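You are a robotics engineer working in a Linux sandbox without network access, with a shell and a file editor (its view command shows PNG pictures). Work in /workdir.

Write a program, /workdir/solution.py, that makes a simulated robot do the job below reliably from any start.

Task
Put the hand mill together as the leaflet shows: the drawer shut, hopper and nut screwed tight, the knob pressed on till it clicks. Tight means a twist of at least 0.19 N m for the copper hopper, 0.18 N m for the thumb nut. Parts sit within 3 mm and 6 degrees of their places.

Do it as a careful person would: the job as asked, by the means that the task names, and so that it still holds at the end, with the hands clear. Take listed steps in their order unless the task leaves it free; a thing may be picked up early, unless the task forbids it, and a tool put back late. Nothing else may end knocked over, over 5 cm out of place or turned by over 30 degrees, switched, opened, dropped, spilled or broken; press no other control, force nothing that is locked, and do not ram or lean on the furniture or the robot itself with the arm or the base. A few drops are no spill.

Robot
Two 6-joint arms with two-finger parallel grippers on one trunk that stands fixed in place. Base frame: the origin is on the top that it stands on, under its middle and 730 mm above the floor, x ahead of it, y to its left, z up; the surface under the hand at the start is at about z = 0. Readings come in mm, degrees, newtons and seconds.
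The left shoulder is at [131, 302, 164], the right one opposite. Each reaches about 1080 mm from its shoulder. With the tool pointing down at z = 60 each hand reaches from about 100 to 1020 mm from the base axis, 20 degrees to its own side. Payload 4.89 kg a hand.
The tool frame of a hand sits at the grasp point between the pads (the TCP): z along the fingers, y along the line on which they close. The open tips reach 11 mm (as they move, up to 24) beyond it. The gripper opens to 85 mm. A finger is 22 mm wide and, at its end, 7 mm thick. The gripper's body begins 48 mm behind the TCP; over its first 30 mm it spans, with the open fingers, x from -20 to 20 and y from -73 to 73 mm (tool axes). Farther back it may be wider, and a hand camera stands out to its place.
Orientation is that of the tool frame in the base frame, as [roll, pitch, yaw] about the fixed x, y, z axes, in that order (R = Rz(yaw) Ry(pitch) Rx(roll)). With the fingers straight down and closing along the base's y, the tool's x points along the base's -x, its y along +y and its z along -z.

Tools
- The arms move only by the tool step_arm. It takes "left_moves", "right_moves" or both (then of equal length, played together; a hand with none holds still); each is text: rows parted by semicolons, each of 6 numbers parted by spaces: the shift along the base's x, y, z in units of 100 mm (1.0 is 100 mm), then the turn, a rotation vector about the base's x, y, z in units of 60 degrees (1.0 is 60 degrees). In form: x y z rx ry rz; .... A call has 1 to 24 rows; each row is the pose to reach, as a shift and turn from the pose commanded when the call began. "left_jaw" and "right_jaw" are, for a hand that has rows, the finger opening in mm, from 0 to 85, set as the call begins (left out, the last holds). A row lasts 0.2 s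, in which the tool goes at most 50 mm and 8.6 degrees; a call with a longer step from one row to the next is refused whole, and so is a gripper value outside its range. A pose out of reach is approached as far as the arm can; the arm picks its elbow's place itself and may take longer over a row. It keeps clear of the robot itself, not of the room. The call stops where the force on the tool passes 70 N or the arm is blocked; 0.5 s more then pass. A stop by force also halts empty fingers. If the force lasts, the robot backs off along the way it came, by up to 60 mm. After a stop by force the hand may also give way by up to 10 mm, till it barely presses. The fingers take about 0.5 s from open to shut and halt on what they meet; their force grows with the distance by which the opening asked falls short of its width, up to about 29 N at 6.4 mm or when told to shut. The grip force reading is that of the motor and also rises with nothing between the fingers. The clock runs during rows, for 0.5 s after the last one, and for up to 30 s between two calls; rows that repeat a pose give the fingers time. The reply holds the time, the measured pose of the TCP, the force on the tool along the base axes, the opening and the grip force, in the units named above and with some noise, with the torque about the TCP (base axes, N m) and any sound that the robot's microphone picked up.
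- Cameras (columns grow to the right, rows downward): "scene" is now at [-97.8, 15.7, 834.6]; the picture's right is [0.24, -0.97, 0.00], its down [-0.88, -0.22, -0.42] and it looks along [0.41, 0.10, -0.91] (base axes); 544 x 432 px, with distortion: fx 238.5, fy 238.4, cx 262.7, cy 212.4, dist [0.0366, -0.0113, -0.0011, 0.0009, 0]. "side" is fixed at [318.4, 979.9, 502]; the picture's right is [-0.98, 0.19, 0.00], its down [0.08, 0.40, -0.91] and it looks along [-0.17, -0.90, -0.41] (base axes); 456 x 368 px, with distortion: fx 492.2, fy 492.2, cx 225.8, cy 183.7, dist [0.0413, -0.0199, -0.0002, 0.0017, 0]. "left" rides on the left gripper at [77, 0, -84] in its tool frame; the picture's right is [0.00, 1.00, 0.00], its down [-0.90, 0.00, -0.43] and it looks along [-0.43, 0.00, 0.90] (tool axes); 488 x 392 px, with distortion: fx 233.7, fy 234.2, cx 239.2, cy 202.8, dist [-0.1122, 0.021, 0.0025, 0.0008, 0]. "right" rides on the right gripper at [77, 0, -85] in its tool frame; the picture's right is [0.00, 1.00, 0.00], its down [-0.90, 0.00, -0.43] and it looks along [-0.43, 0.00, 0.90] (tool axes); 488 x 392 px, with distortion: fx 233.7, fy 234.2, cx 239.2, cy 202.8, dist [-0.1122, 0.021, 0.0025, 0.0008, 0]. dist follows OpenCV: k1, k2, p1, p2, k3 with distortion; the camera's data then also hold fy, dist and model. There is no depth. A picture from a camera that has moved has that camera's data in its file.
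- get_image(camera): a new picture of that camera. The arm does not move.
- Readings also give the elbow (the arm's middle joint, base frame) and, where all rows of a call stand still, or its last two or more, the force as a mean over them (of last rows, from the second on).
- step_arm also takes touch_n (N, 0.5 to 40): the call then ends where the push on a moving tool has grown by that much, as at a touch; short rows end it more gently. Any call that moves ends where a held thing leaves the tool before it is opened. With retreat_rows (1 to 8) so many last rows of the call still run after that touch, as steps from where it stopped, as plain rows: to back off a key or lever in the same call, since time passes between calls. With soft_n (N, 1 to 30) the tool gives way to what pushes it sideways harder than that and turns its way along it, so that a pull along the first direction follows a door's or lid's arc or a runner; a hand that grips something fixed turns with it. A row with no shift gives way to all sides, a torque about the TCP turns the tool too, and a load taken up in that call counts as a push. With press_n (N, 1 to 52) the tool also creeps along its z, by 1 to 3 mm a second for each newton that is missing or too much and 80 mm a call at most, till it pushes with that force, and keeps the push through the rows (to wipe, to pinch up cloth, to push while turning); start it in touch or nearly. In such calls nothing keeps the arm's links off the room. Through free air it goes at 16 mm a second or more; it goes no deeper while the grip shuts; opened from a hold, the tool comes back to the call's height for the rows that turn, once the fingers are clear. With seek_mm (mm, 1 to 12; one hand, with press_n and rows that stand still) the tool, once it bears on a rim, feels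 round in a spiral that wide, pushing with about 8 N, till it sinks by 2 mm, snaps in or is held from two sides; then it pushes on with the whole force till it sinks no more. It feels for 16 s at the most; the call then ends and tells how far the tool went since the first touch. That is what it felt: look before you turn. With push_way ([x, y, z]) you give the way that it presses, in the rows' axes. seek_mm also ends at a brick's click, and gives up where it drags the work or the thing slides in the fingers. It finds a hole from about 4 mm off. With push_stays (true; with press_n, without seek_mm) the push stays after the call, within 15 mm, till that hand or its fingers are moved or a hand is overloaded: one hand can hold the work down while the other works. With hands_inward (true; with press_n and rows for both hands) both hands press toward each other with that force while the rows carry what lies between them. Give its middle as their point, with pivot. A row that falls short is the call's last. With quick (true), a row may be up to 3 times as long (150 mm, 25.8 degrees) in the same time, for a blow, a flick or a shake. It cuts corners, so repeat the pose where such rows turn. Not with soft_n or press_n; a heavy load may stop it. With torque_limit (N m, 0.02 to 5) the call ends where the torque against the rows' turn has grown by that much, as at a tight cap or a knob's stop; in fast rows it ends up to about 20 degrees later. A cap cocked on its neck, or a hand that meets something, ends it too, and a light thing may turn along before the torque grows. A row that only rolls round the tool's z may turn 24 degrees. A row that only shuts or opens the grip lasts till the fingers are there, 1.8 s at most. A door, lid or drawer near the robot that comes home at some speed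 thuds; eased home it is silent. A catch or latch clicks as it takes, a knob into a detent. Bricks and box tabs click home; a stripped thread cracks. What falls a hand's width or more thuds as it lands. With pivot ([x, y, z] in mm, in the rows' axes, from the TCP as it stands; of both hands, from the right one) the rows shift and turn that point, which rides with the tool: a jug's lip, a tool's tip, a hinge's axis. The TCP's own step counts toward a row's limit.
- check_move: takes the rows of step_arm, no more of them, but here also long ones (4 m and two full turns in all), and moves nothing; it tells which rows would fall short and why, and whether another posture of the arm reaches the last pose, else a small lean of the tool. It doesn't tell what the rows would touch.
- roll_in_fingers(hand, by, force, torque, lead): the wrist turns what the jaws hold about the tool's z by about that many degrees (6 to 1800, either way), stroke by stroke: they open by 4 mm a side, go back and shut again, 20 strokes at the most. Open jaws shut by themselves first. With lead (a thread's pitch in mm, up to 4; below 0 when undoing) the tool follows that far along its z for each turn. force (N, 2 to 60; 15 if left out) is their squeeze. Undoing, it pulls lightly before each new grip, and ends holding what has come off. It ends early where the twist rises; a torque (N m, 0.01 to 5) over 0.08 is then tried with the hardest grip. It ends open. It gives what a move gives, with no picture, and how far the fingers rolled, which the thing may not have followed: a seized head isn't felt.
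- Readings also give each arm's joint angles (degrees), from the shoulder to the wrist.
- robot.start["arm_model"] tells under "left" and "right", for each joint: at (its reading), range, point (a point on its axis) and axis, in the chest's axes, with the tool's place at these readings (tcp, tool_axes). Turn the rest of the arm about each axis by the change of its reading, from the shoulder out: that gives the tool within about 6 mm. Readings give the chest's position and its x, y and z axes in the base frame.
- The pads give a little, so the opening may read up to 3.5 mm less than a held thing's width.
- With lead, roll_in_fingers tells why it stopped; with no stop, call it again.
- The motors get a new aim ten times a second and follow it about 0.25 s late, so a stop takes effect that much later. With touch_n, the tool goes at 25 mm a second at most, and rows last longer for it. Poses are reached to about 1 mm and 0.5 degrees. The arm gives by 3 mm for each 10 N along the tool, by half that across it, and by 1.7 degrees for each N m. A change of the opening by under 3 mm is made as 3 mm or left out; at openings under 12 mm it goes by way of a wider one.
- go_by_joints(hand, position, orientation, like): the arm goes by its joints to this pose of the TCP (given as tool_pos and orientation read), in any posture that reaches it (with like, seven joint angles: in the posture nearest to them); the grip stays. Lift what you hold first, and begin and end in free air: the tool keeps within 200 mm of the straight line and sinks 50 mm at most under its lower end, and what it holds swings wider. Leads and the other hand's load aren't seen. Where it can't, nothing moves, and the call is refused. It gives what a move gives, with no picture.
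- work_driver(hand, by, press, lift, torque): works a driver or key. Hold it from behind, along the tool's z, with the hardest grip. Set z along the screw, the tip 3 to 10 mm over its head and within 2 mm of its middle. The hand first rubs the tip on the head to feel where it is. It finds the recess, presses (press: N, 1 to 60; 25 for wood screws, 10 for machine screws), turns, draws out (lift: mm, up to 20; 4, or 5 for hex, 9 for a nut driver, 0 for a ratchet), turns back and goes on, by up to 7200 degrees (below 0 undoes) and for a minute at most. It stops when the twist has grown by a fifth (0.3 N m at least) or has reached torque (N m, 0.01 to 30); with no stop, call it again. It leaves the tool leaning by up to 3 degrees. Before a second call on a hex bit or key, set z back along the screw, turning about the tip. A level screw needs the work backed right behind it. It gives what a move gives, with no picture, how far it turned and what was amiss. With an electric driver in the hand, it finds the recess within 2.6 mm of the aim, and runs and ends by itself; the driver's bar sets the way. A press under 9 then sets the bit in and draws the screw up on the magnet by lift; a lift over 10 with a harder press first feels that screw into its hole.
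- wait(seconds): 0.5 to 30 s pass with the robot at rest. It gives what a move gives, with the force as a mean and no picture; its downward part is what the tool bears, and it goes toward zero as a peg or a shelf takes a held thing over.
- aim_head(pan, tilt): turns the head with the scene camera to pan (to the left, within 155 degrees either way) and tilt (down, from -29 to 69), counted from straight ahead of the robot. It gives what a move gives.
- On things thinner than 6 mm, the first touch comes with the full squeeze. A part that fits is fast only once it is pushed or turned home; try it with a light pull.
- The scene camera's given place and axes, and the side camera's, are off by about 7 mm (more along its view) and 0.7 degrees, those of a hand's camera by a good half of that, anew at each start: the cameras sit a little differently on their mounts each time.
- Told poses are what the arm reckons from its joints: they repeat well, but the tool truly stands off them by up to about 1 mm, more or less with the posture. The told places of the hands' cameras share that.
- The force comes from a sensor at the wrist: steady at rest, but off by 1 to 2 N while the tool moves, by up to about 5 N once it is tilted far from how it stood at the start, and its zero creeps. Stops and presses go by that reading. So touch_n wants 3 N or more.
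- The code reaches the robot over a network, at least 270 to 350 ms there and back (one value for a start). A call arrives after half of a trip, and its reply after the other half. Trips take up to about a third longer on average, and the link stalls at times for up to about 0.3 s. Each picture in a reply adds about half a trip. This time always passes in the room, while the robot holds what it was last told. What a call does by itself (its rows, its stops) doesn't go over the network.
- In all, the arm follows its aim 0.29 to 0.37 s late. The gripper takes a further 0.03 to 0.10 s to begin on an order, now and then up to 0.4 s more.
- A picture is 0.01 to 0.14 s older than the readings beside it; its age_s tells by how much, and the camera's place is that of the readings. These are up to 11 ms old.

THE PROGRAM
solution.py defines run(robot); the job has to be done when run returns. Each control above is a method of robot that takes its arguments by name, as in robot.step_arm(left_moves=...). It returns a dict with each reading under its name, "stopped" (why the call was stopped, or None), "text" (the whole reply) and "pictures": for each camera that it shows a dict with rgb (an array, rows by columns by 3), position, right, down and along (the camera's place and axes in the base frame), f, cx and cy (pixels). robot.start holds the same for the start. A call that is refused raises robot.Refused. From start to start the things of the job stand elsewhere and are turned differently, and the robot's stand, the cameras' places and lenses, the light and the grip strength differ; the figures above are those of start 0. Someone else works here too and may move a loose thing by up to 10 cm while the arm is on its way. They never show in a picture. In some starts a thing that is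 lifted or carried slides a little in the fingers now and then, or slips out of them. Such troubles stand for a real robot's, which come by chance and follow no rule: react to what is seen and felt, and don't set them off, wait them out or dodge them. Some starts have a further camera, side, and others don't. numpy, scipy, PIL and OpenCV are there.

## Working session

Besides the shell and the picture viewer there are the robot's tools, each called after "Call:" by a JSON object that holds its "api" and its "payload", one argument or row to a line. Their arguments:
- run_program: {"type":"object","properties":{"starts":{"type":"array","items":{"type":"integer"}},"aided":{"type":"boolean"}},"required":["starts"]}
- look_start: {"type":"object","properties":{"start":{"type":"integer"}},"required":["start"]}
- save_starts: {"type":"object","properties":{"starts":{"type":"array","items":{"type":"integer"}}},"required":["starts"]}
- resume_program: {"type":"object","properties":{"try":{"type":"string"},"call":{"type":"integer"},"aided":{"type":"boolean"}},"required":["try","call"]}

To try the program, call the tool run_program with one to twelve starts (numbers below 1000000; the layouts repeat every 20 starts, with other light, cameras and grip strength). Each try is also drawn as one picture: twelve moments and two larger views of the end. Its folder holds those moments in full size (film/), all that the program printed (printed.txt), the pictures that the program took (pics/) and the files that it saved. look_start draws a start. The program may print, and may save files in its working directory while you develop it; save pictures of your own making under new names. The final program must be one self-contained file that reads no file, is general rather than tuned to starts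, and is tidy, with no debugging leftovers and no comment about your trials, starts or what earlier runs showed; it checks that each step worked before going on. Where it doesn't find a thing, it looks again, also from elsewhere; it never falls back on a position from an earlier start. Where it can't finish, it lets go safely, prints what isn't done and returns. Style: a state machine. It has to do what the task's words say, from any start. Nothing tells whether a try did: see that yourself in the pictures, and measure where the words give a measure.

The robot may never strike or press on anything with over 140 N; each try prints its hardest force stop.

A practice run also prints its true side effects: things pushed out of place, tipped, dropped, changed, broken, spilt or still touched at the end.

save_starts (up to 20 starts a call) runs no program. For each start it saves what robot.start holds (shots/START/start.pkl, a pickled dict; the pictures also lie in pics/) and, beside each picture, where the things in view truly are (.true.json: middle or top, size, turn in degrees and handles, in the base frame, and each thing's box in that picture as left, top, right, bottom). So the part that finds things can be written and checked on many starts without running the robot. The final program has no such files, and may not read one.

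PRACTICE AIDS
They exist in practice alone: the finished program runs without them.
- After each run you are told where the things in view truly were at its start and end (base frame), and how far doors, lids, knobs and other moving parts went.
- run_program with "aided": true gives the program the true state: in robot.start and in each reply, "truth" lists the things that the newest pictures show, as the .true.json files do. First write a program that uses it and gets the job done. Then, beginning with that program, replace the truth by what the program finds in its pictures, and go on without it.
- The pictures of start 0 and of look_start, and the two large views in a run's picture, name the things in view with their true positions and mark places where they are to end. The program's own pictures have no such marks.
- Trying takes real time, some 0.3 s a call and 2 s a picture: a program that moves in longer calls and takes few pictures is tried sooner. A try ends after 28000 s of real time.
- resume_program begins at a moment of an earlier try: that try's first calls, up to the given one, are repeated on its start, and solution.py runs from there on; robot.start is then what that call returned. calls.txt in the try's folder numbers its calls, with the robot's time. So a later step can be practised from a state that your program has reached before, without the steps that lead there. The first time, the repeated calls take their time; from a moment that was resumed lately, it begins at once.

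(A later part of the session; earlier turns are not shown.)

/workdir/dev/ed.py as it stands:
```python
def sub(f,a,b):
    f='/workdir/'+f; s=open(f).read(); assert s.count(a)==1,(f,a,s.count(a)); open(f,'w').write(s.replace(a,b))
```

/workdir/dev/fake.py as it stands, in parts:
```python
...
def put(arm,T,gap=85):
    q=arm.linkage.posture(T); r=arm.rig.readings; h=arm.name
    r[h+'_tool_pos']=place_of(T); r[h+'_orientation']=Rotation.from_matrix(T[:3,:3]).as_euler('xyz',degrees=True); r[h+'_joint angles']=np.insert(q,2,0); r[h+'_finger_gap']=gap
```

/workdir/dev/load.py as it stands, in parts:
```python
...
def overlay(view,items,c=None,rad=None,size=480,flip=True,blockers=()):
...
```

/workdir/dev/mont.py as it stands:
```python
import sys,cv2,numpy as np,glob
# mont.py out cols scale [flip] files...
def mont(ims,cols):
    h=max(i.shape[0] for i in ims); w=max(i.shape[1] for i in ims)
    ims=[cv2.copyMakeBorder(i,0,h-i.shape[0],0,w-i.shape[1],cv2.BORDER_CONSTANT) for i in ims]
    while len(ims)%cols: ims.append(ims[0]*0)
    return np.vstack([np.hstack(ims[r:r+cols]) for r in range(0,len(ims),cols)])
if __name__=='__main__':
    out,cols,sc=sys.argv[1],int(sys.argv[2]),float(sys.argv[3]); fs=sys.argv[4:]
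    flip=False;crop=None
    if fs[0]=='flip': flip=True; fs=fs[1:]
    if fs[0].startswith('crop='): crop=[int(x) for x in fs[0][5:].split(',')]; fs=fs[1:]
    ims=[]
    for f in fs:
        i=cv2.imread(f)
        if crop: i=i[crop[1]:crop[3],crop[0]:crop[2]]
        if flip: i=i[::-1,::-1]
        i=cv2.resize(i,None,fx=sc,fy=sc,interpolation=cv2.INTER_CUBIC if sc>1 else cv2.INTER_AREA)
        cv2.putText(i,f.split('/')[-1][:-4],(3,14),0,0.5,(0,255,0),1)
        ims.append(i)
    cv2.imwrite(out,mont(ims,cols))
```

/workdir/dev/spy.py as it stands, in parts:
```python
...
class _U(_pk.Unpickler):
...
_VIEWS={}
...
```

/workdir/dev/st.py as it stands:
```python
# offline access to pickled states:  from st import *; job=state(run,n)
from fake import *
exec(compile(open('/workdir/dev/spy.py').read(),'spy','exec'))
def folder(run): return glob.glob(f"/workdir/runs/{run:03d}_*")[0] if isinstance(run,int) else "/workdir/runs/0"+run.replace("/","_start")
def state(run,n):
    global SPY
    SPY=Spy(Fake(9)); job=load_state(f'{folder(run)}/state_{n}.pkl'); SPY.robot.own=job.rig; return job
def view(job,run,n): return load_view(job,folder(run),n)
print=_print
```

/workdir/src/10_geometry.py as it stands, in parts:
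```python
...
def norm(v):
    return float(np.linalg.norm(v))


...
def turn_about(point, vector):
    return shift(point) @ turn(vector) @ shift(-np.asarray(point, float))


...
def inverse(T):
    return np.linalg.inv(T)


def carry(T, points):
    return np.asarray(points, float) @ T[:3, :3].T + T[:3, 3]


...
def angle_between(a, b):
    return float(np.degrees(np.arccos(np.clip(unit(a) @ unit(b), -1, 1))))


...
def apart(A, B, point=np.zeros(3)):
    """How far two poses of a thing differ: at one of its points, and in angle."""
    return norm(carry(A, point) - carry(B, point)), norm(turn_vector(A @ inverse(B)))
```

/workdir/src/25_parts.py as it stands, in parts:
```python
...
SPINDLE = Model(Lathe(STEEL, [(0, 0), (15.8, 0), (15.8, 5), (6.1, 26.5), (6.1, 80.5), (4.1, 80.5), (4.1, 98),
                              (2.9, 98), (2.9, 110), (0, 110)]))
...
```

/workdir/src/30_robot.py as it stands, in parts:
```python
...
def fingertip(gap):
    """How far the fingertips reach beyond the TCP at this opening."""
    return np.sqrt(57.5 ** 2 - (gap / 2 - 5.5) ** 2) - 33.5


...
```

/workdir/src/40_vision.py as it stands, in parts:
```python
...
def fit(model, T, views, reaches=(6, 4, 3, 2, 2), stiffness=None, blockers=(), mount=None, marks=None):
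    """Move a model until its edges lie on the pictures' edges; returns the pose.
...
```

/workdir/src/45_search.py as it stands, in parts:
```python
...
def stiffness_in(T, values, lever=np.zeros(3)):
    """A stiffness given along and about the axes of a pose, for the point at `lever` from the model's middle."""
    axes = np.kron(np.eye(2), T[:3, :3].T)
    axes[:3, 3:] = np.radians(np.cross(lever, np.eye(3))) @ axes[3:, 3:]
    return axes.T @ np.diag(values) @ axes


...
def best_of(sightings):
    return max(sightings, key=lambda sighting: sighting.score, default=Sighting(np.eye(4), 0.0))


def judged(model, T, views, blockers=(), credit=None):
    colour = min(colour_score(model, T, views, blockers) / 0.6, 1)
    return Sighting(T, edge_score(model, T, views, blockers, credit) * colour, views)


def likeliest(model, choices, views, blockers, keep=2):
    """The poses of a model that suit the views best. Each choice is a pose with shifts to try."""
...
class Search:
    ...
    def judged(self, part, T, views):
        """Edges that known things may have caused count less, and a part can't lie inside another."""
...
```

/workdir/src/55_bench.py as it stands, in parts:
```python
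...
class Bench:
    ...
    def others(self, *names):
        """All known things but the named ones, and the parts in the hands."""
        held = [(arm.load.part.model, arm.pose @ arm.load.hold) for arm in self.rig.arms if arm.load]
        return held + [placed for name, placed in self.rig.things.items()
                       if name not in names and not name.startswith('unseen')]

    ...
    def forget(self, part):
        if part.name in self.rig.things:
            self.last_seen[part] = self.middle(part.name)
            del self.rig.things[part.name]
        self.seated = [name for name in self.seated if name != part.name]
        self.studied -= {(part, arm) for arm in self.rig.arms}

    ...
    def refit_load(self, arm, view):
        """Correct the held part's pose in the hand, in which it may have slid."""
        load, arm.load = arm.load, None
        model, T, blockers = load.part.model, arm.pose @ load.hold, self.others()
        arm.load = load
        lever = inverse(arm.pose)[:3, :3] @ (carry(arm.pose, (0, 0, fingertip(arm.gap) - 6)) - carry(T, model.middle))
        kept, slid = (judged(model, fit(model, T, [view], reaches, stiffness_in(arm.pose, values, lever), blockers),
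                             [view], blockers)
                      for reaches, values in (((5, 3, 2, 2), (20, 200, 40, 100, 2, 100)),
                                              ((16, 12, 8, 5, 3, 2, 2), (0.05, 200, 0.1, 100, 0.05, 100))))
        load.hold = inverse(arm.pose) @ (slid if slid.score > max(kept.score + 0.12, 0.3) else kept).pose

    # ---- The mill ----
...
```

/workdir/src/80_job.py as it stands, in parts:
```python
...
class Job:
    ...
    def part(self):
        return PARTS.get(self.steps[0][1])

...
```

```bash
cd /workdir; cat src/40_vision.py
```

```text
# ======================================================================================
# Vision: models are laid over pictures and moved until their edges meet the pictures'.
# ======================================================================================

class View:
    """A picture from a hand's camera.

    `mount` is a correction of the camera's place on the hand that all its pictures share; `screens`
    are the (model, pose) pairs that stood in its sight when it was taken.
    """

    def __init__(self, picture, hand, mount, screens):
        self.raw = np.array(picture['rgb'], np.uint8)
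        self.height, self.width = self.raw.shape[:2]
        self.focal = np.array([picture['f'], picture.get('fy', picture['f'])])
        self.centre = np.array([picture['cx'], picture['cy']])
        self.lens = np.array(picture.get('dist', np.zeros(5)), float)
        self.hand, self.mount, self.screens = hand, mount, screens

    @functools.lru_cache(20)
    def blurred(self, width):
        return cv2.GaussianBlur(np.float32(self.raw), (0, 0), np.hypot(0.5, 0.4 * width))

    @property
    def rgb(self):
        return self.blurred(0)

    @property
    def pose(self):
        return self.hand @ CAMERA @ self.mount

    @property
    def eye(self):
        return place_of(self.pose)

    def pixels(self, local):
        """Pixels of points given in the camera's own frame."""
        k1, k2, p1, p2, k3 = self.lens
        depth = np.maximum(local[..., 2], 1e-3)
        x, y = np.clip(local[..., 0] / depth, -2, 2), np.clip(local[..., 1] / depth, -2, 2)
        r2 = x * x + y * y
        scale = 1 + r2 * (k1 + r2 * (k2 + r2 * k3))
        scale = np.where(r2 > 3.5, 10, scale)
        bent = np.stack([x * scale + 2 * p1 * x * y + p2 * (r2 + 2 * x * x),
                         y * scale + 2 * p2 * x * y + p1 * (r2 + 2 * y * y)], -1)
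        return bent * self.focal + self.centre

    def project(self, points):
        return self.pixels(carry(inverse(self.pose), points))

    def rays(self, pixels):
        K = np.array([[self.focal[0], 0, self.centre[0]], [0, self.focal[1], self.centre[1]], [0, 0, 1]])
        flat = cv2.undistortPointsIter(np.float64(pixels).reshape(-1, 1, 2), K, self.lens, None, None, (3, 20, 1e-6))
        return unit(np.insert(flat.reshape(-1, 2), 2, 1, axis=1)) @ self.pose[:3, :3].T

    def shows(self, pixels, border=2):
        return ((pixels >= border) & (pixels < (self.width - 1 - border, self.height - 1 - border))).all(-1)

    def unblocked(self, points, blockers):
        """Which points the robot and the (model, pose) pairs in `blockers` leave in sight."""
        sight = points - self.eye
        return depths_to(self.screens + list(blockers), self.eye, unit(sight)) > np.linalg.norm(sight, axis=1) - 1


def depths_to(things, eye, rays):
    """How far each ray goes before it meets one of the (model, pose) pairs."""
    depths = np.full(len(rays), np.inf)
    for model, T in things:
        middle = carry(T, model.middle) - eye
        near = np.flatnonzero(middle @ middle - (rays @ middle) ** 2 < model.radius ** 2)
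        if len(near):
            depths[near] = np.minimum(depths[near], model.cast(carry(inverse(T), eye), rays[near] @ T[:3, :3])[0])
    return depths


def sample(image, pixels):
    pixels = np.float32(pixels)
    return cv2.remap(image, pixels[..., 0], pixels[..., 1], cv2.INTER_LINEAR, borderMode=cv2.BORDER_REPLICATE)


def warmth_of(rgb):
    return (rgb[..., 0] - rgb[..., 2]) / (rgb[..., 0] + rgb[..., 2] + 16)


def likeness(rgb, stuff):
    """From 0 to 1: how well colours suit a material."""
    warmth, yellowness = warmth_of(rgb), (rgb[..., 1] - rgb[..., 2]) / (rgb[..., 0] + rgb[..., 2] + 16)
    return np.exp(-0.5 * (((warmth - stuff[..., 0]) / 0.17) ** 2 + ((yellowness - warmth * stuff[..., 2]) / 0.05) ** 2))


def steepness(change):
    """The size of a change of colour, with more weight on hue than on light."""
    return np.sqrt(change.mean(-1) ** 2 + (change[..., 0] - change[..., 2]) ** 2
                   + 4 * (change[..., 1] - change[..., ::2].mean(-1)) ** 2)


class Trace:
    """The visible edges of a model at a pose in one view."""

    def __init__(self, view, model, T, blockers=(), fineness=30):
        self.view = view
        pixel = norm(carry(T, model.middle) - view.eye) / view.focal[0]
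        spacing = float(np.sqrt(2) ** np.round(2 * np.log2(max(2.2 * pixel, model.radius / fineness))))
        found = model.contour(carry(inverse(T), view.eye), spacing)
        points = carry(T, found[0])
        keep = view.shows(view.project(points)) & view.unblocked(points, blockers)
        self.points, self.tangents, self.across, self.weight, self.inside, self.outside = (a[keep] for a in found)

    def image(self, T):
        """Per edge point: its pixel, and the directions along the edge and out of it."""
        view, L = self.view, inverse(self.view.pose) @ T
        pixels = view.pixels(carry(L, self.points))
        along = unit(view.pixels(carry(L, self.points + 0.1 * self.tangents)) - pixels)
        outward = view.pixels(carry(L, self.points + 0.1 * self.across)) - pixels
        normals = along[:, ::-1] * (1, -1)
        return pixels, along, normals * np.where((outward * normals).sum(1) < 0, -1, 1)[:, None]

    def matches(self, T, reach):
        """Per edge point: pixel, outward normal, offset of the picture's edge along it, and its merit."""
        view = self.view
        pixels, along, normals = self.image(T)
        steps = np.arange(-reach - 1.5, reach + 1.6, 0.5)
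        lines = pixels[:, None] + steps[:, None] * normals[:, None]
        rgb = sum(sample(view.rgb, lines + side * along[:, None]) for side in (-1, 0, 1)) / 3

        slope = steepness(rgb[:, :-2] - rgb[:, 2:])
        left, middle, right = slope[:, 1:-3], slope[:, 2:-2], slope[:, 3:-1]
        inner, outer, steps = rgb[:, :-6], rgb[:, 6:], steps[3:-3]
        strength = middle / ((inner + outer).mean(2) / 2 + 25)
        merit = strength / (strength + EDGE_HALF) * ((middle >= left) & (middle > right))
        merit *= self.agreement(inner, outer) * (view.shows(lines[:, :-6], 1) & view.shows(lines[:, 6:], 1))

        rows = np.arange(len(pixels))
        best = (merit * np.exp(-0.5 * (steps / reach) ** 2)).argmax(1)
        a, b, c = left[rows, best], middle[rows, best], right[rows, best]
        offset = steps[best] + 0.5 * np.clip(0.5 * (c - a) / np.maximum(2 * b - a - c, 1e-9), -0.5, 0.5)
        return pixels, normals, offset, merit[rows, best]

    def agreement(self, inner, outer):
        """How well the colours on the two sides of an edge suit the materials expected there."""
        warmer, lighter = (self.inside - self.outside).T[:2, :, None]
        plain = abs(warmer) > 0.05 + 0.4 * np.maximum(self.inside, self.outside)[:, :1]
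        by_warmth = (warmth_of(inner) - warmth_of(outer)) * np.sign(warmer) / (0.03 + 0.15 * abs(warmer))
        by_light = np.where((inner - outer).sum(2) * lighter > 0, 1, 0.3)
        return np.where(plain, np.clip(by_warmth, 0.1, 1), np.where(abs(lighter) > 0.27, by_light, 1))


EDGE_HALF = 0.05  # the edge strength that counts as half an edge


def small_move(x):
    return shift(x[:3]) @ turn(x[3:])


def fit(model, T, views, reaches=(6, 4, 3, 2, 2), stiffness=None, blockers=(), mount=None, marks=None):
    """Move a model until its edges lie on the pictures' edges; returns the pose.

    `stiffness` (6 x 6) holds the pose near T: shifts of the model's middle, then turns, in base
    axes. If the views' `mount` is given, it is refined too, in place; `marks` is then a model of
    something on the hand that shows in all of them.
    """
    start, size = T, 6 if mount is None else 12
    prior = np.eye(size) * 0.02
    prior[:6, :6] = np.eye(6) * 1e-3 if stiffness is None else stiffness
    for reach in reaches:
        traces = [t for t in (Trace(v, model, T, blockers) for v in views) if len(t.points) > 5]
        fixed = [Trace(v, marks, v.hand) for v in views] if marks else []
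        for _ in range(2 if traces else 0):
            middle = carry(T, model.middle)
            rows = [edge_rows(t, T, reach, middle) for t in traces] + [edge_rows(t, t.view.hand, reach) for t in fixed]
            J, wanted, trust = map(np.concatenate, zip(*rows))
            J, x = J[:, :size], np.zeros(size)
            off = np.r_[middle - carry(start, model.middle), turn_vector(T @ inverse(start)), x[6:]]
            for scale in (reach, reach / 2, reach / 4):
                w = trust / (1 + ((wanted - J @ x) / scale) ** 2) ** 2
                x = np.linalg.solve(J.T @ (J * w[:, None]) + prior, J.T @ (w * wanted) - prior @ off)
            T = shift(middle) @ small_move(x[:6]) @ shift(-middle) @ T
            if mount is not None:
                mount[:] = mount @ small_move(x[6:])
    return T


def edge_rows(trace, T, reach, middle=None):
    """Per edge point: how it moves along its normal with each unknown, how far it should, and the trust in that.

    The unknowns are the model's move about its middle, if it has one, and the camera's move.
    """
    view, camera = trace.view, trace.view.pose
    pixels, normals, offset, merit = trace.matches(T, reach)
    points = carry(T, trace.points)
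    local = carry(inverse(camera), points)
    slope = np.column_stack([((view.pixels(local + 0.01 * e) - pixels) * normals).sum(1) * 100 for e in (X, Y, Z)])
    pull = slope @ camera[:3, :3].T
    own = np.zeros((len(points), 6)) if middle is None else np.hstack([pull, np.radians(np.cross(points - middle, pull))])
    return np.hstack([own, -slope, -np.radians(np.cross(local, slope))]), offset, merit ** 2 * trace.weight


def edge_score(model, T, views, blockers=(), credit=None):
    """From 0 to 1: how much of the model's visible edges the pictures show where they should be.

    `credit` gives, for a view, how much an edge counts at each pixel.
    """
    got = total = 0.0
    for view in views:
        trace = Trace(view, model, T, blockers)
        if len(trace.points) > 5:
            pixels, normals, offset, merit = trace.matches(T, 2)
            found = (pixels + normals * offset[:, None])[:, None]
            across, along = (steepness(sample(view.blurred(2), found + step) - sample(view.blurred(2), found - step))[:, 0]
                             for step in (0.7 * normals[:, None], 0.7 * normals[:, None, ::-1] * (1, -1)))
            merit = merit ** 2 / (merit ** 2 + (0.4 * (1 - merit)) ** 2) * (across / np.hypot(across, along + 1e-6)) ** 6
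            if credit:
                merit *= sample(credit(view), found)[:, 0]
            got += trace.weight @ (merit * np.exp(-0.5 * (offset / 1.2) ** 2))
            total += trace.weight.sum()
    return got / (total + 5)


def colour_score(model, T, views, blockers=()):
    """From 0 to 1: how much of the model's visible surface shows the colour of its material, or glare on metal."""
    found = []
    for view in views:
        eye = carry(inverse(T), view.eye)
        across = frame(model.middle, model.middle - eye, X)
        grid = np.linspace(-model.radius, model.radius, 24)
        rays = unit(carry(across, [(x, y, 0) for x in grid for y in grid]) - eye)
        depths, solids = model.cast(eye, rays)
        met = solids >= 0
        points = carry(T, eye + rays[met] * depths[met, None])
        pixels = view.project(points)
        seen = view.shows(pixels) & view.unblocked(points, blockers)
        if seen.any():
            rgb = sample(view.rgb, pixels[None, seen])[0]
            glare = np.interp(rgb[:, 0], (215, 240), (0, 0.6)) * (model.main_stuff in METALS)
            found.append(np.maximum(likeness(rgb, model.stuffs[solids[met][seen]]), glare))
    return float(np.concatenate(found).mean()) if found else 0.0


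def hole_score(model, T, views):
    """From 0 to 1: how well the pictures agree that the model's underside has a dark hole and its top has none."""
    votes = [0.5]
    spots = np.array([0 * Z] + [8 * heading(a) for a in range(0, 360, 30)])
    for view, (level, facing) in itertools.product(views, ((0, -1), (model.high[2], 1))):
        points = carry(T, spots + Z * level)
        if angle_between(T[:3, 2] * facing, view.eye - points[0]) < 50 and view.unblocked(points[:1], ())[0]:
            light = sample(view.rgb, view.project(points)[None])[0, :, 0]
            dark = np.clip((0.85 - light[0] / (np.percentile(light[1:], 25) + 1)) / 0.25, 0, 1)
            votes += [dark if facing < 0 else 1 - dark] * 3
    return float(np.mean(votes))
```

```bash
cd /workdir; cat src/45_search.py; cat dev/load.py; ls runs/046_start17/load_* | head -30
```

```text
# ======================================================================================
# Search: finding things of which nothing is known but their shape and colour.
# ======================================================================================

UPRIGHT = np.diag([1e-3, 1e-3, 1e5, 1e5, 1e5, 1e-3])   # a stiffness that lets a thing slide and turn on the table


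def stiffness_in(T, values, lever=np.zeros(3)):
    """A stiffness given along and about the axes of a pose, for the point at `lever` from the model's middle."""
    axes = np.kron(np.eye(2), T[:3, :3].T)
    axes[:3, 3:] = np.radians(np.cross(lever, np.eye(3))) @ axes[3:, 3:]
    return axes.T @ np.diag(values) @ axes


def best_views(views, place, radius, blockers, count):
    """The views that show a ball best: near, unblocked, and from different sides."""
    points = place + radius * 0.7 * np.array([0 * Z, 0.3 * Z] + [heading(a) for a in range(0, 360, 45)])
    worth = np.array([(v.shows(v.project(points)) & v.unblocked(points, blockers)).mean() ** 3
                      / norm(place - v.eye) for v in views])
    ways, chosen = unit(np.reshape([place - v.eye for v in views], (-1, 3))), []
    while views and len(chosen) < count and worth.max() > 5e-5:
        chosen.append(worth.argmax())
        worth *= np.minimum(np.linalg.norm(ways - ways[chosen[-1]], axis=1) / 0.6, 1)
    return [views[k] for k in chosen]


def grain_of(model):
    """The step in which places are tried for a model."""
    return np.clip(model.radius / 12, 3, 11)


def sweep(model, T, shifts, views, blockers):
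    """For each of many shifts of a pose, roughly how well the model's edges suit the pictures."""
    got, total, middle = 0.0, 10.0, carry(T, model.middle)
    for view in views:
        trace = Trace(view, model, T, blockers, fineness=8)
        if len(trace.points) > 3:
            width = max(grain_of(model) * view.focal[0] / norm(middle - view.eye), 1.5)
            normals = trace.image(T)[2][:, None] * width * 0.8
            pixels = view.project(carry(T, trace.points)[:, None] + shifts)
            inner, outer = (sample(view.blurred(round(width)), pixels + side * normals) for side in (-1, 1))
            strength = steepness(inner - outer) / ((inner + outer).mean(2) / 2 + 25)
            merit = strength / (strength + 0.25) * trace.agreement(inner, outer) * view.shows(pixels)
            got += trace.weight @ (merit * (0.3 + likeness(inner, trace.inside[:, None])))
            total += trace.weight.sum()
    return got / total + np.zeros(len(shifts))


class Ground:
    """A grid over the table with the heights of what loose things can rest on."""

    STEP = 4.0

    def __init__(self, low, high, supports):
        self.low = np.array(low, float)
        self.cells = np.stack(np.meshgrid(*(np.arange(a, b, self.STEP) for a, b in zip(low, high)), [0.0],
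                                          indexing='ij'), -1)[:, :, 0]
        eye, points = Z * 1e6, self.cells.reshape(-1, 3)
        for model, T in supports:
            depths = model.cast(carry(inverse(T), eye), unit(points * (1, 1, 0) - eye) @ T[:3, :3])[0]
            points[:, 2] = np.maximum(points[:, 2], eye[2] + depths * unit(points - eye)[:, 2])

    def level(self, points):
        i, j = np.moveaxis(np.rint((points[..., :2] - self.low) / self.STEP).astype(int), -1, 0)
        return self.cells[np.clip(i, 0, self.cells.shape[0] - 1), np.clip(j, 0, self.cells.shape[1] - 1), 2]

    def dropped(self, model, T, shifts):
        """The level shifts of a pose, each with the height at which the model meets the ground."""
        points = carry(T, model.hull[::len(model.hull) // 90 + 1]) + shifts[:, None]
        return shifts + Z * (self.level(points) - points[..., 2]).max(1)[:, None]

    def spread(self, model, R, place, reach):
        """A pose with the turn R, and the shifts of it that lay the model on the ground all round a place."""
        grain, T = grain_of(model), shift(place) @ R @ shift(-model.middle)
        steps = np.arange(-(reach // grain), reach // grain + 1) * grain
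        shifts = self.dropped(model, T, np.array([(x, y, 0) for x in steps for y in steps if np.hypot(x, y) <= reach]))
        usual = Z * np.median(shifts[:, 2])
        return shift(usual) @ T, shifts - usual

    def rested(self, part, T):
        """The nearest pose in which a part lies flat on the ground; None if it is tilted far from all."""
        up = T[2, :3]
        spin = turn(Z * (bearing(up) - 180) * part.round)
        flat = min((carry(spin, turn(rest)[2, :3]) for rest in part.rests), key=lambda v: angle_between(v, up))
        if angle_between(flat, up) > 20:
            return None
        axis = unit(np.cross(T[:3, :3] @ flat, Z))
        T = turn_about(carry(T, part.model.middle), axis * angle_between(flat, up)) @ T
        return shift(self.dropped(part.model, T, np.zeros((1, 3)))[0]) @ T

    def bears_flat(self, part, T):
        flat = self.rested(part, T)
        return flat is not None and abs(flat - T)[:3, :3].max() < 0.01 and abs(flat[2, 3] - T[2, 3]) < 0.5


@dataclass
class Sighting:
    pose: np.ndarray
    score: float
    views: list = ()


def best_of(sightings):
    return max(sightings, key=lambda sighting: sighting.score, default=Sighting(np.eye(4), 0.0))


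def judged(model, T, views, blockers=(), credit=None):
    colour = min(colour_score(model, T, views, blockers) / 0.6, 1)
    return Sighting(T, edge_score(model, T, views, blockers, credit) * colour, views)


def likeliest(model, choices, views, blockers, keep=2):
    """The poses of a model that suit the views best. Each choice is a pose with shifts to try."""
    rough = []
    for T, shifts in choices if views else ():
        scores = sweep(model, T, shifts, views, blockers)
        rough.append(Sighting(shift(shifts[scores.argmax()]) @ T, scores.max()))
    return [sighting.pose for sighting in sorted(rough, key=lambda sighting: -sighting.score)[:keep]]


def scan(model, choices, views, blockers=(), stiffness=None, keep=2):
    """The likeliest poses of a model, fitted to the views."""
    for T in likeliest(model, choices, views, blockers, keep):
        pixel = norm(carry(T, model.middle) - views[0].eye) / views[0].focal[0]
        first = round(np.clip(1.2 * grain_of(model) / pixel, 4, 14))
        yield fit(model, T, views, (first, (first + 3) // 2, 2, 2), stiffness, blockers)


def scan_upright(model, yaws, place, reach, views, ground, blockers=()):
    """The best sighting of a big thing that stands on the ground."""
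    choices = [ground.spread(model, turn(Z * yaw), place, reach) for yaw in yaws]
    return best_of(judged(model, T, views, blockers) for T in scan(model, choices, views, (), UPRIGHT, keep=3))


def turns_of(part, rest):
    """Turns near enough to every way in which a part can lie in this rest."""
    count = 1 if part.round and norm(rest) % 180 == 0 else round(min(part.model.radius * 0.7, 36))
    return [turn(Z * yaw) @ turn(rest) for yaw in np.arange(count) * 360 / count]


def ways_to_lie(part):
    """Its rests, and for a round part also aslant against something."""
    return part.rests + (Y * 40,) * part.round


class Backdrop:
    """What a view would show if there were nothing but the known things."""

    def __init__(self, view, things):
        self.view = view
        grid = np.stack(np.meshgrid(np.arange(1.0, view.width + 1, 3), np.arange(1.0, view.height + 1, 3)), -1)
        self.shape, self.rays = grid.shape[:2], view.rays(grid)
        self.depths = np.full(len(self.rays), 2000.0)
        self.add(view.screens + things)

    def add(self, things):
        """Sets `bare`, the pixels of level surfaces, and `corners`, where unexplained edges meet."""
        view = self.view
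        self.depths = np.minimum(self.depths, depths_to(things, view.eye, self.rays))
        z = np.maximum(view.eye[2] + self.depths * self.rays[:, 2], 0).reshape(self.shape)
        high, low = ndimage.maximum_filter(z, 3), ndimage.minimum_filter(z, 3)
        self.bare = np.float32(high - low < 2).repeat(3, 0).repeat(3, 1)[:view.height, :view.width]
        scale = (0.3 + 0.7 * self.bare[..., None]) / (view.blurred(8).mean(2, keepdims=True) + 25)
        dx, dy = (np.gradient(view.blurred(2), axis=k) * scale for k in (0, 1))
        a, b, c = (cv2.GaussianBlur(product.mean(2), (0, 0), 4) for product in (dx * dx, dx * dy, dy * dy))
        self.corners = np.sqrt(np.maximum(a + c - np.hypot(a - c, 2 * b), 0))

    def signs(self, stuff):
        """Per pixel, how much speaks for a small thing of this material."""
        alike = cv2.erode(likeness(self.view.rgb, np.float32(stuff)), np.ones((3, 3)))
        return np.sqrt(self.corners * cv2.GaussianBlur(alike, (0, 0), 3))

    def sees(self, points):
        """The numbers of the points that are in sight, with their rows, columns and distances."""
        pixels, distances = self.view.project(points), np.linalg.norm(points - self.view.eye, axis=1)
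        seen = np.flatnonzero(self.view.shows(pixels, 5))
        rows, columns = np.int32(pixels[seen, ::-1].T + 0.5)
        free = ndimage.minimum_filter(self.depths.reshape(self.shape), 3)[rows // 3, columns // 3] > distances[seen] - 10
        return seen[free], rows[free], columns[free], distances[seen[free]]


class Search:
    """Finds loose parts in a set of views."""

    PLAIN, SURE, LIKELY = 0.48, 0.38, 0.2   # scores

    def __init__(self, ground, known):
        self.ground, self.known, self.backdrops = ground, list(known), {}

    def add_views(self, views):
        self.backdrops.update({view: Backdrop(view, self.known) for view in views})

    def add_things(self, things):
        self.known += things
        for backdrop in self.backdrops.values():
            backdrop.add(things)

    def spots(self, part, height, count, raised=False):
        """The places where, at this height, most is seen that has a part's colour and is not known yet.

        They lie on low ground, or else on `raised` ground that is level.
        """
        points = self.ground.cells.reshape(-1, 3) + height * Z
        evidence, weights = np.zeros(len(points)), np.full(len(points), 0.3)
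        for backdrop in self.backdrops.values():
            seen, rows, columns, distances = backdrop.sees(points)
            weights[seen] += (330 / distances) ** 2
            evidence[seen] += (330 / distances) ** 2 * backdrop.signs(part.model.main_stuff)[rows, columns]
        high, low = (rank(self.ground.cells[..., 2], 3) for rank in (ndimage.maximum_filter, ndimage.minimum_filter))
        area = (low > 30) & (high - low < 2) if raised else high < 30
        evidence = (ndimage.gaussian_filter((evidence / weights).reshape(area.shape) * area, 1.5) * area).ravel()
        for _ in range(count):
            if evidence.max() > 0.03:
                place = points[evidence.argmax()] - height * Z
                evidence[np.linalg.norm((points - place)[:, :2], axis=1) < part.model.radius + 10] = 0
                yield place

    def judged(self, part, T, views):
        """Edges that known things may have caused count less, and a part can't lie inside another."""
        sighting = judged(part.model, T, views, self.known, lambda view: 0.5 + 0.5 * self.backdrops[view].bare)
        if part.blind:
            sighting.score *= 0.5 + 0.5 * hole_score(part.model, T, views)
        if any(distance(part.model, T, *placed, reach=0) < -5 for placed in self.known):
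            sighting.score *= 0.5
        return sighting

    def settled(self, part, T, views):
        """The sighting at a freely fitted pose, or lying flat if that suits the views nearly as well."""
        free, flat = self.judged(part, T, views), self.ground.rested(part, T)
        free.score *= 0.85
        if flat is None or free.score < 0.1:
            return free
        return best_of([free, self.judged(part, fit(part.model, flat, views, (3, 2, 2), UPRIGHT, self.known), views)])

    def at(self, part, place, rests, enough=1.0):
        """The best sighting of a part that covers this place, trying the rests until a score is enough."""
        model, best = part.model, best_of([])
        views = best_views(list(self.backdrops), place + Z * model.radius / 2, model.radius, self.known, 4)
        for rest in rests:
            choices = [self.ground.spread(model, R, place, model.radius) for R in turns_of(part, rest)]
            best = best_of([best] + [self.settled(part, T, views) for T in scan(model, choices, views, self.known)])
            if best.score > enough:
                break
        return best

    def best(self, part, thorough):
        """The best sighting of a part anywhere. Unless thorough, it is only looked for upright."""
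        top, best = part.model.high[2], best_of([])
        tries = [(place, part.rests[:1]) for place in self.spots(part, top - 6, 4)] if top > 100 else []
        rests = ways_to_lie(part) if thorough else part.rests[:1]
        places = itertools.chain(self.spots(part, 10, 5 if thorough else 2), self.spots(part, 10, 2 * thorough, raised=True))
        for place, rests in itertools.chain(tries, zip(places, itertools.repeat(rests))):
            best = best_of([best, self.at(part, place, rests, self.PLAIN)])
            if best.score > (self.SURE if thorough else self.PLAIN):
                break
        return best

    def find(self, parts):
        """The best sighting of each part. Those that are sure become known things."""
        found = {}
        for thorough, least in ((False, self.PLAIN), (True, self.SURE)):
            for part in sorted(parts, key=lambda part: part.model.main_stuff == STEEL or -part.model.radius):
                if part not in found or found[part].score <= self.PLAIN:
                    found[part] = self.best(part, thorough)
                    if found[part].score > least:
                        self.add_things([(part.model, found[part].pose)])
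        return found
import glob,sys,pickle,time,json
sys.path.insert(0,'/workdir/dev')
from mont import mont
for _f in sorted(glob.glob('/workdir/src/*.py')):
    exec(compile(open(_f).read(),_f,'exec'))
np.set_printoptions(precision=2,suppress=True,linewidth=160)
def overlay(view,items,c=None,rad=None,size=480,flip=True,blockers=()):
    img=np.uint8(np.clip(view.rgb[...,::-1],0,255))
    if c is None: c=carry(items[0][1],items[0][0].middle)
    if rad is None: rad=items[0][0].radius*1.15
    uv=view.project(np.array(c,float)); r=rad*view.focal[0]/norm(c-view.eye); s=size/(2*r)
    sg=-1 if flip else 1
    M=np.array([[sg*s,0,size/2-sg*s*uv[0]],[0,sg*s,size/2-sg*s*uv[1]]])
    out=cv2.warpAffine(img,M,(size,size),flags=cv2.INTER_CUBIC)
    for m,T in items:
        t=Trace(view,m,T,blockers)
        for p,w in zip(view.project(carry(T,t.points))@M[:,:2].T+M[:,2],t.weight):
            cv2.circle(out,tuple(np.int32(np.round(p*8))),9,(0,255,0) if w>0.9 else (255,255,0) if w>0.4 else (255,0,255),-1,cv2.LINE_AA,3)
    return out
def true_pose(t,model):
    return shift(t['centre'])@turn(Z*t['yaw'])@shift(-model.middle)
runs/046_start17/load_117.pkl
runs/046_start17/load_160.pkl
runs/046_start17/load_167.pkl
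runs/046_start17/load_175.pkl
runs/046_start17/load_182.pkl
runs/046_start17/load_188.pkl
runs/046_start17/load_195.pkl
runs/046_start17/load_203.pkl
runs/046_start17/load_209.pkl
runs/046_start17/load_215.pkl
runs/046_start17/load_222.pkl
runs/046_start17/load_228.pkl
runs/046_start17/load_235.pkl
runs/046_start17/load_242.pkl
runs/046_start17/load_250.pkl
runs/046_start17/load_256.pkl
runs/046_start17/load_263.pkl
runs/046_start17/load_58.pkl
runs/046_start17/load_79.pkl
```

```bash
cd /workdir/dev; export OMP_NUM_THREADS=1 OPENBLAS_NUM_THREADS=1; cat > t40.py <<'E'
from st import *
run='46/17'; job=state(run,144); ims=[]
for n in (160,167,175,188,209,222):
    load,H,gap,t=_U(open(f'{folder(run)}/load_{n}.pkl','rb')).load() if False else __import__('st')._U(open(f'{folder(run)}/load_{n}.pkl','rb')).load()
    v=view(job,run,n); T=H@load.hold
    print(n,{k:t[k] for k in t if k in('centre','tilt','yaw','size','axis')})
    ims.append(overlay(v,[(SPINDLE,T)],c=carry(T,(0,0,30)),rad=70,size=400))
cv2.imwrite('/workdir/pics/o.png',np.vstack([np.hstack(ims[:3]),np.hstack(ims[3:])]))
E
python3 t40.py
```

```text
160 {'centre': [354.0, -195.0, 72.0], 'size': [32.0, 32.0, 110.0], 'yaw': -2.0, 'tilt': 18}
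167 {'centre': [270.0, 126.0, 73.0], 'size': [32.0, 32.0, 110.0], 'yaw': 57.0, 'tilt': 19}
175 {'centre': [355.0, -188.0, 73.0], 'size': [32.0, 32.0, 110.0], 'yaw': -93.0, 'tilt': 20}
188 {'centre': [269.0, 131.0, 73.0], 'size': [32.0, 32.0, 110.0], 'yaw': -5.0, 'tilt': 27}
209 {'centre': [356.0, -190.0, 72.0], 'size': [32.0, 32.0, 110.0], 'yaw': 87.0, 'tilt': 15}
222 {'centre': [361.0, -191.0, 72.0], 'size': [32.0, 32.0, 110.0], 'yaw': -3.0, 'tilt': 15}
```

View /workdir/pics/o.png

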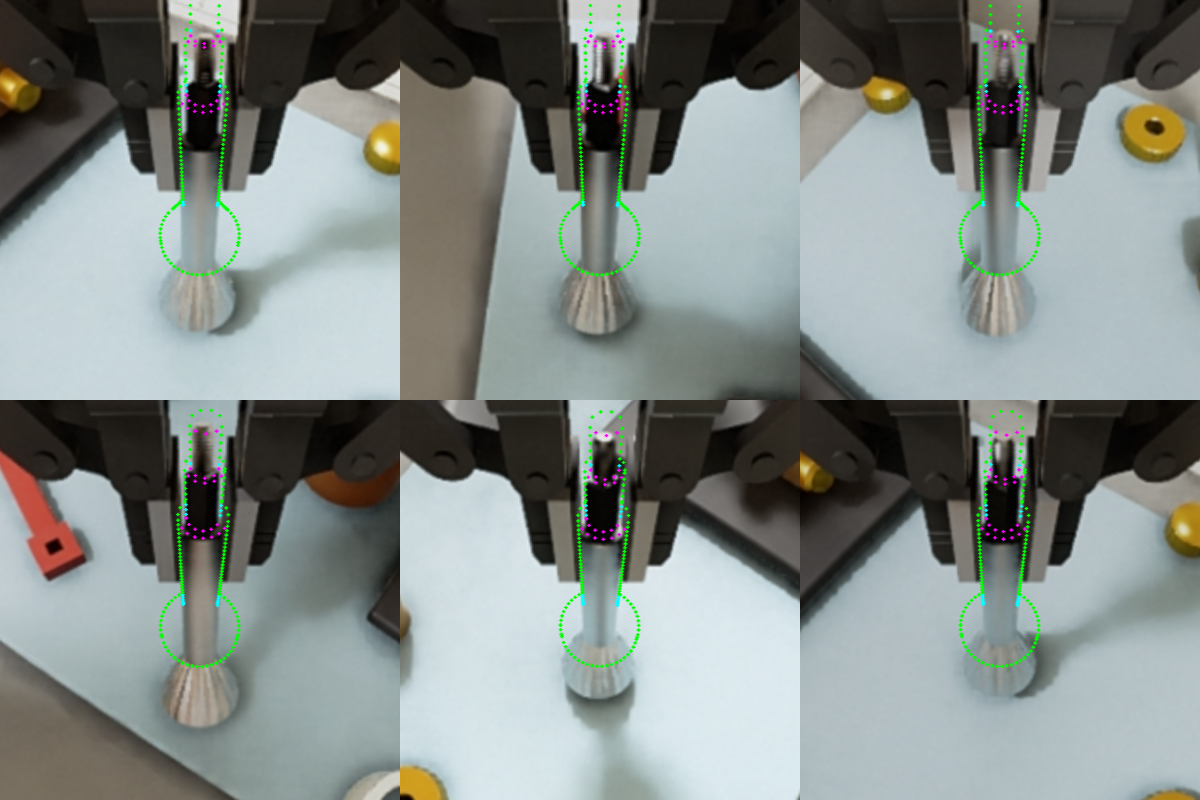

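```bash
cd /workdir/dev; export OMP_NUM_THREADS=1 OPENBLAS_NUM_THREADS=1; cat > /tmp/e.py <<'E'
from ed import sub
sub('src/55_bench.py','''        """Correct the held part's pose in the hand, in which it may have slid."""
        load, arm.load = arm.load, None
        model, T, blockers = load.part.model, arm.pose @ load.hold, self.others()
        arm.load = load
        lever = inverse(arm.pose)[:3, :3] @ (carry(arm.pose, (0, 0, fingertip(arm.gap) - 6)) - carry(T, model.middle))
        kept, slid = (judged(model, fit(model, T, [view], reaches, stiffness_in(arm.pose, values, lever), blockers),
                             [view], blockers)
                      for reaches, values in (((5, 3, 2, 2), (20, 200, 40, 100, 2, 100)),
                                              ((16, 12, 8, 5, 3, 2, 2), (0.05, 200, 0.1, 100, 0.05, 100))))
        load.hold = inverse(arm.pose) @ (slid if slid.score > max(kept.score + 0.12, 0.3) else kept).pose
''','''        """Correct the held part's pose in the hand, in which it may have slid or swung between the pads."""
        load, arm.load = arm.load, None
        hand, model, blockers = arm.pose, load.part.model, self.others()
        arm.load = load
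        T, pads = hand @ load.hold, carry(hand, (0, 0, fingertip(arm.gap) - 6))

        def sighting(T, reaches, play):
            lever = hand[:3, :3].T @ (pads - carry(T, model.middle))
            return judged(model, fit(model, T, [view], reaches, stiffness_in(hand, play, lever), blockers), [view], blockers)

        slides = np.array([(x, 0, z) for x in range(-9, 10, 3) for z in range(-9, 28, 3)]) @ hand[:3, :3].T
        choices = [(turn_about(pads, hand[:3, 1] * swing) @ T, slides) for swing in range(-30, 31, 10)]
        loose = (0.05, 200, 0.1, 100, 0.05, 100)
        kept = sighting(T, (5, 3, 2, 2), (20, 200, 40, 100, 2, 100))
        slid = best_of([sighting(T, (16, 12, 8, 5, 3, 2, 2), loose)]
                       + [sighting(T, (6, 4, 2, 2), loose) for T in likeliest(model, choices, [view], blockers, 3)])
        load.hold = inverse(hand) @ (slid if slid.score > max(kept.score + 0.12, 0.3) else kept).pose
''')
E
python3 - < /tmp/e.py; cat > t41.py <<'E'
from st import *
import st,re
st._judged=None
rows=[]
for d in sorted(glob.glob('/workdir/runs/04[16]_start*')):
    run=d[-30:].split('/0')[-1].replace('_start','/')
    if len(sys.argv)>1 and run not in sys.argv[1:]: continue
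    states=sorted(int(f.split('_')[-1][:-4]) for f in glob.glob(d+'/state_[0-9]*.pkl'))
    for f in sorted(glob.glob(d+'/load_*.pkl'),key=lambda f:int(f.split('_')[-1][:-4])):
        n=int(f.split('_')[-1][:-4])
        st._VIEWS.clear(); job=state(run,max(s for s in states if s<n))
        load,H,gap,t=st._U(open(f,'rb')).load(); v=view(job,run,n); arm=job.rig.arms[v.arm=='right']
        if not hasattr(load,'width'): load.width=load.part.width
        put(arm,H,gap); arm.load=load; job.bench.forget(load.part); h0=load.hold.copy(); m=load.part.model
        e0=carry(H@h0,m.middle)-t['centre']
        t0=time.time(); job.bench.refit_load(arm,v); dt=time.time()-t0
        e1=carry(H@load.hold,m.middle)-t['centre']; mv=apart(load.hold,h0,m.middle)
        if mv[0]>1.5 or mv[1]>3 or norm(e1)>3.5: print(run,n,load.part.name,'e0',e0.round(1),'e1',e1.round(1),'tilt %.0f>%.0f/%s'%(angle_between((H@h0)[:3,2],Z),angle_between((H@load.hold)[:3,2],Z),t.get('tilt',0)),'t %.1f'%dt,flush=True)
        rows.append(dt)
print(len(rows),np.mean(rows))
E
timeout 550 python3 t41.py
```

```text
41/1 474 brush e0 [-0.2  0.8 -1.3] e1 [-0.   1.7 -2.6] tilt 0>2/0 t 0.2
41/11 415 knob e0 [ 0.  -1.2  0.7] e1 [ 0.2 -0.7  0.4] tilt 0>7/1 t 0.2
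41/3 528 brush e0 [ 0.2 -0.3 -0.2] e1 [-1.2 -5.5 -2.7] tilt 0>9/0 t 0.2
41/4 487 knob e0 [-0.2  0.   4.2] e1 [-0.2 -0.2 -0.3] tilt 0>0/0 t 0.2
41/5 367 nut e0 [-0.4 -0.1 -0.4] e1 [-3.5  3.  -7.4] tilt 0>31/1 t 0.2
41/5 447 knob e0 [ 0.3 -0.   0.3] e1 [ 0.2  5.7 -3. ] tilt 0>20/0 t 0.2
41/6 267 crank e0 [-0.5 -0.4  2.1] e1 [ 0.4  1.2 -1.2] tilt 0>3/3 t 0.2
46/14 209 drawer e0 [0.5 0.6 2. ] e1 [ 0.5  0.7 -0.5] tilt 0>3/4 t 0.3
46/17 160 spindle e0 [ 3.9  2.3 19.7] e1 [ 3.9  2.3 19.7] tilt 0>0/18 t 0.2
46/17 167 spindle e0 [ 0.2  5.  19. ] e1 [ 0.2  2.7 -4.6] tilt 0>20/19 t 0.2
46/17 175 spindle e0 [ 2.6 -4.4 19. ] e1 [ 2.6 -4.4 19. ] tilt 0>1/20 t 0.2
46/17 182 spindle e0 [ 2.8  4.9 18.7] e1 [ 0.9  1.6 -3.1] tilt 0>21/21 t 0.2
46/17 188 spindle e0 [-0.   0.3 19.1] e1 [ 0.4  0.5 -2.6] tilt 0>27/27 t 0.2
46/17 195 spindle e0 [ 0.5 -0.1 18.6] e1 [-1.7  1.   2. ] tilt 0>27/30 t 0.2
46/17 203 spindle e0 [-0.4  1.  18.8] e1 [-0.4  1.  18.8] tilt 0>1/27 t 0.2
46/17 209 spindle e0 [ 1.8 -2.1 19.8] e1 [ 0.7 -0.5 -0.2] tilt 0>13/15 t 0.2
46/17 215 spindle e0 [-0.7  3.2 20. ] e1 [-0.6  6.2  7.7] tilt 0>10/16 t 0.2
46/17 222 spindle e0 [-2.9 -1.4 19.8] e1 [-1.  -0.4  0.1] tilt 0>12/15 t 0.2
46/17 228 spindle e0 [-11.9   0.5  14.6] e1 [-2.7  0.4  0.3] tilt 0>6/9 t 0.2
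46/17 235 spindle e0 [-9.6 -5.9 17.1] e1 [-1.9 -1.5  0. ] tilt 0>8/8 t 0.2
46/17 242 spindle e0 [-10.5  -0.9  17.1] e1 [-2.4 -0.8  0.8] tilt 0>8/11 t 0.2
46/17 250 spindle e0 [ 8.8 -4.7 15.5] e1 [ 2.7 -1.2  2.5] tilt 0>7/10 t 0.2
46/17 256 spindle e0 [-10.4  -0.3  15.9] e1 [-2.  -0.4  0. ] tilt 0>8/11 t 0.2
46/17 263 spindle e0 [-0.6 -9.  16.6] e1 [-0.5 -1.8  3.1] tilt 0>9/12 t 0.2
46/40 411 knob e0 [-1.5 -0.5  0.8] e1 [-1.3 -0.5 -0.6] tilt 1>5/1 t 0.1
251 0.2521619549785477
```

```bash
cd /workdir/dev; export OMP_NUM_THREADS=1 OPENBLAS_NUM_THREADS=1; sed -i 's/        t0=time.time(); job.bench.refit_load(arm,v)/        st.LAST.clear(); t0=time.time(); job.bench.refit_load(arm,v)/; s/,flush=True)$/,np.round(st.LAST,2),flush=True)/; s/^st._judged=None//' t41.py; grep -n "judged" st.py spy.py | head; cat > /tmp/p.py <<'E'
E
timeout 550 python3 t41.py 41/1 41/11 41/3 41/4 41/5 41/6 46/14 46/17 46/40
```

```text
spy.py:83:_judged=judged; LAST=[]
spy.py:84:def judged(model,T,views,*a,**k):
spy.py:85:    r=_judged(model,T,views,*a,**k); LAST.append(r.score); return r
41/1 474 brush e0 [-0.2  0.8 -1.3] e1 [-0.   1.7 -2.6] tilt 0>2/0 t 0.2 []
41/11 415 knob e0 [ 0.  -1.2  0.7] e1 [ 0.2 -0.7  0.4] tilt 0>7/1 t 0.2 []
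41/3 528 brush e0 [ 0.2 -0.3 -0.2] e1 [-1.2 -5.5 -2.7] tilt 0>9/0 t 0.2 []
41/4 487 knob e0 [-0.2  0.   4.2] e1 [-0.2 -0.2 -0.3] tilt 0>0/0 t 0.2 []
41/5 367 nut e0 [-0.4 -0.1 -0.4] e1 [-3.5  3.  -7.4] tilt 0>31/1 t 0.2 []
41/5 447 knob e0 [ 0.3 -0.   0.3] e1 [ 0.2  5.7 -3. ] tilt 0>20/0 t 0.2 []
41/6 267 crank e0 [-0.5 -0.4  2.1] e1 [ 0.4  1.2 -1.2] tilt 0>3/3 t 0.2 []
46/14 209 drawer e0 [0.5 0.6 2. ] e1 [ 0.5  0.7 -0.5] tilt 0>3/4 t 0.3 []
46/17 160 spindle e0 [ 3.9  2.3 19.7] e1 [ 3.9  2.3 19.7] tilt 0>0/18 t 0.2 []
46/17 167 spindle e0 [ 0.2  5.  19. ] e1 [ 0.2  2.7 -4.6] tilt 0>20/19 t 0.2 []
46/17 175 spindle e0 [ 2.6 -4.4 19. ] e1 [ 2.6 -4.4 19. ] tilt 0>1/20 t 0.2 []
46/17 182 spindle e0 [ 2.8  4.9 18.7] e1 [ 0.9  1.6 -3.1] tilt 0>21/21 t 0.2 []
46/17 188 spindle e0 [-0.   0.3 19.1] e1 [ 0.4  0.5 -2.6] tilt 0>27/27 t 0.2 []
46/17 195 spindle e0 [ 0.5 -0.1 18.6] e1 [-1.7  1.   2. ] tilt 0>27/30 t 0.2 []
46/17 203 spindle e0 [-0.4  1.  18.8] e1 [-0.4  1.  18.8] tilt 0>1/27 t 0.2 []
46/17 209 spindle e0 [ 1.8 -2.1 19.8] e1 [ 0.7 -0.5 -0.2] tilt 0>13/15 t 0.2 []
46/17 215 spindle e0 [-0.7  3.2 20. ] e1 [-0.6  6.2  7.7] tilt 0>10/16 t 0.2 []
46/17 222 spindle e0 [-2.9 -1.4 19.8] e1 [-1.  -0.4  0.1] tilt 0>12/15 t 0.2 []
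46/17 228 spindle e0 [-11.9   0.5  14.6] e1 [-2.7  0.4  0.3] tilt 0>6/9 t 0.2 []
46/17 235 spindle e0 [-9.6 -5.9 17.1] e1 [-1.9 -1.5  0. ] tilt 0>8/8 t 0.2 []
46/17 242 spindle e0 [-10.5  -0.9  17.1] e1 [-2.4 -0.8  0.8] tilt 0>8/11 t 0.2 []
46/17 250 spindle e0 [ 8.8 -4.7 15.5] e1 [ 2.7 -1.2  2.5] tilt 0>7/10 t 0.2 []
46/17 256 spindle e0 [-10.4  -0.3  15.9] e1 [-2.  -0.4  0. ] tilt 0>8/11 t 0.2 []
46/17 263 spindle e0 [-0.6 -9.  16.6] e1 [-0.5 -1.8  3.1] tilt 0>9/12 t 0.2 []
46/40 411 knob e0 [-1.5 -0.5  0.8] e1 [-1.3 -0.5 -0.6] tilt 1>5/1 t 0.2 []
107 0.22476471250302324
```

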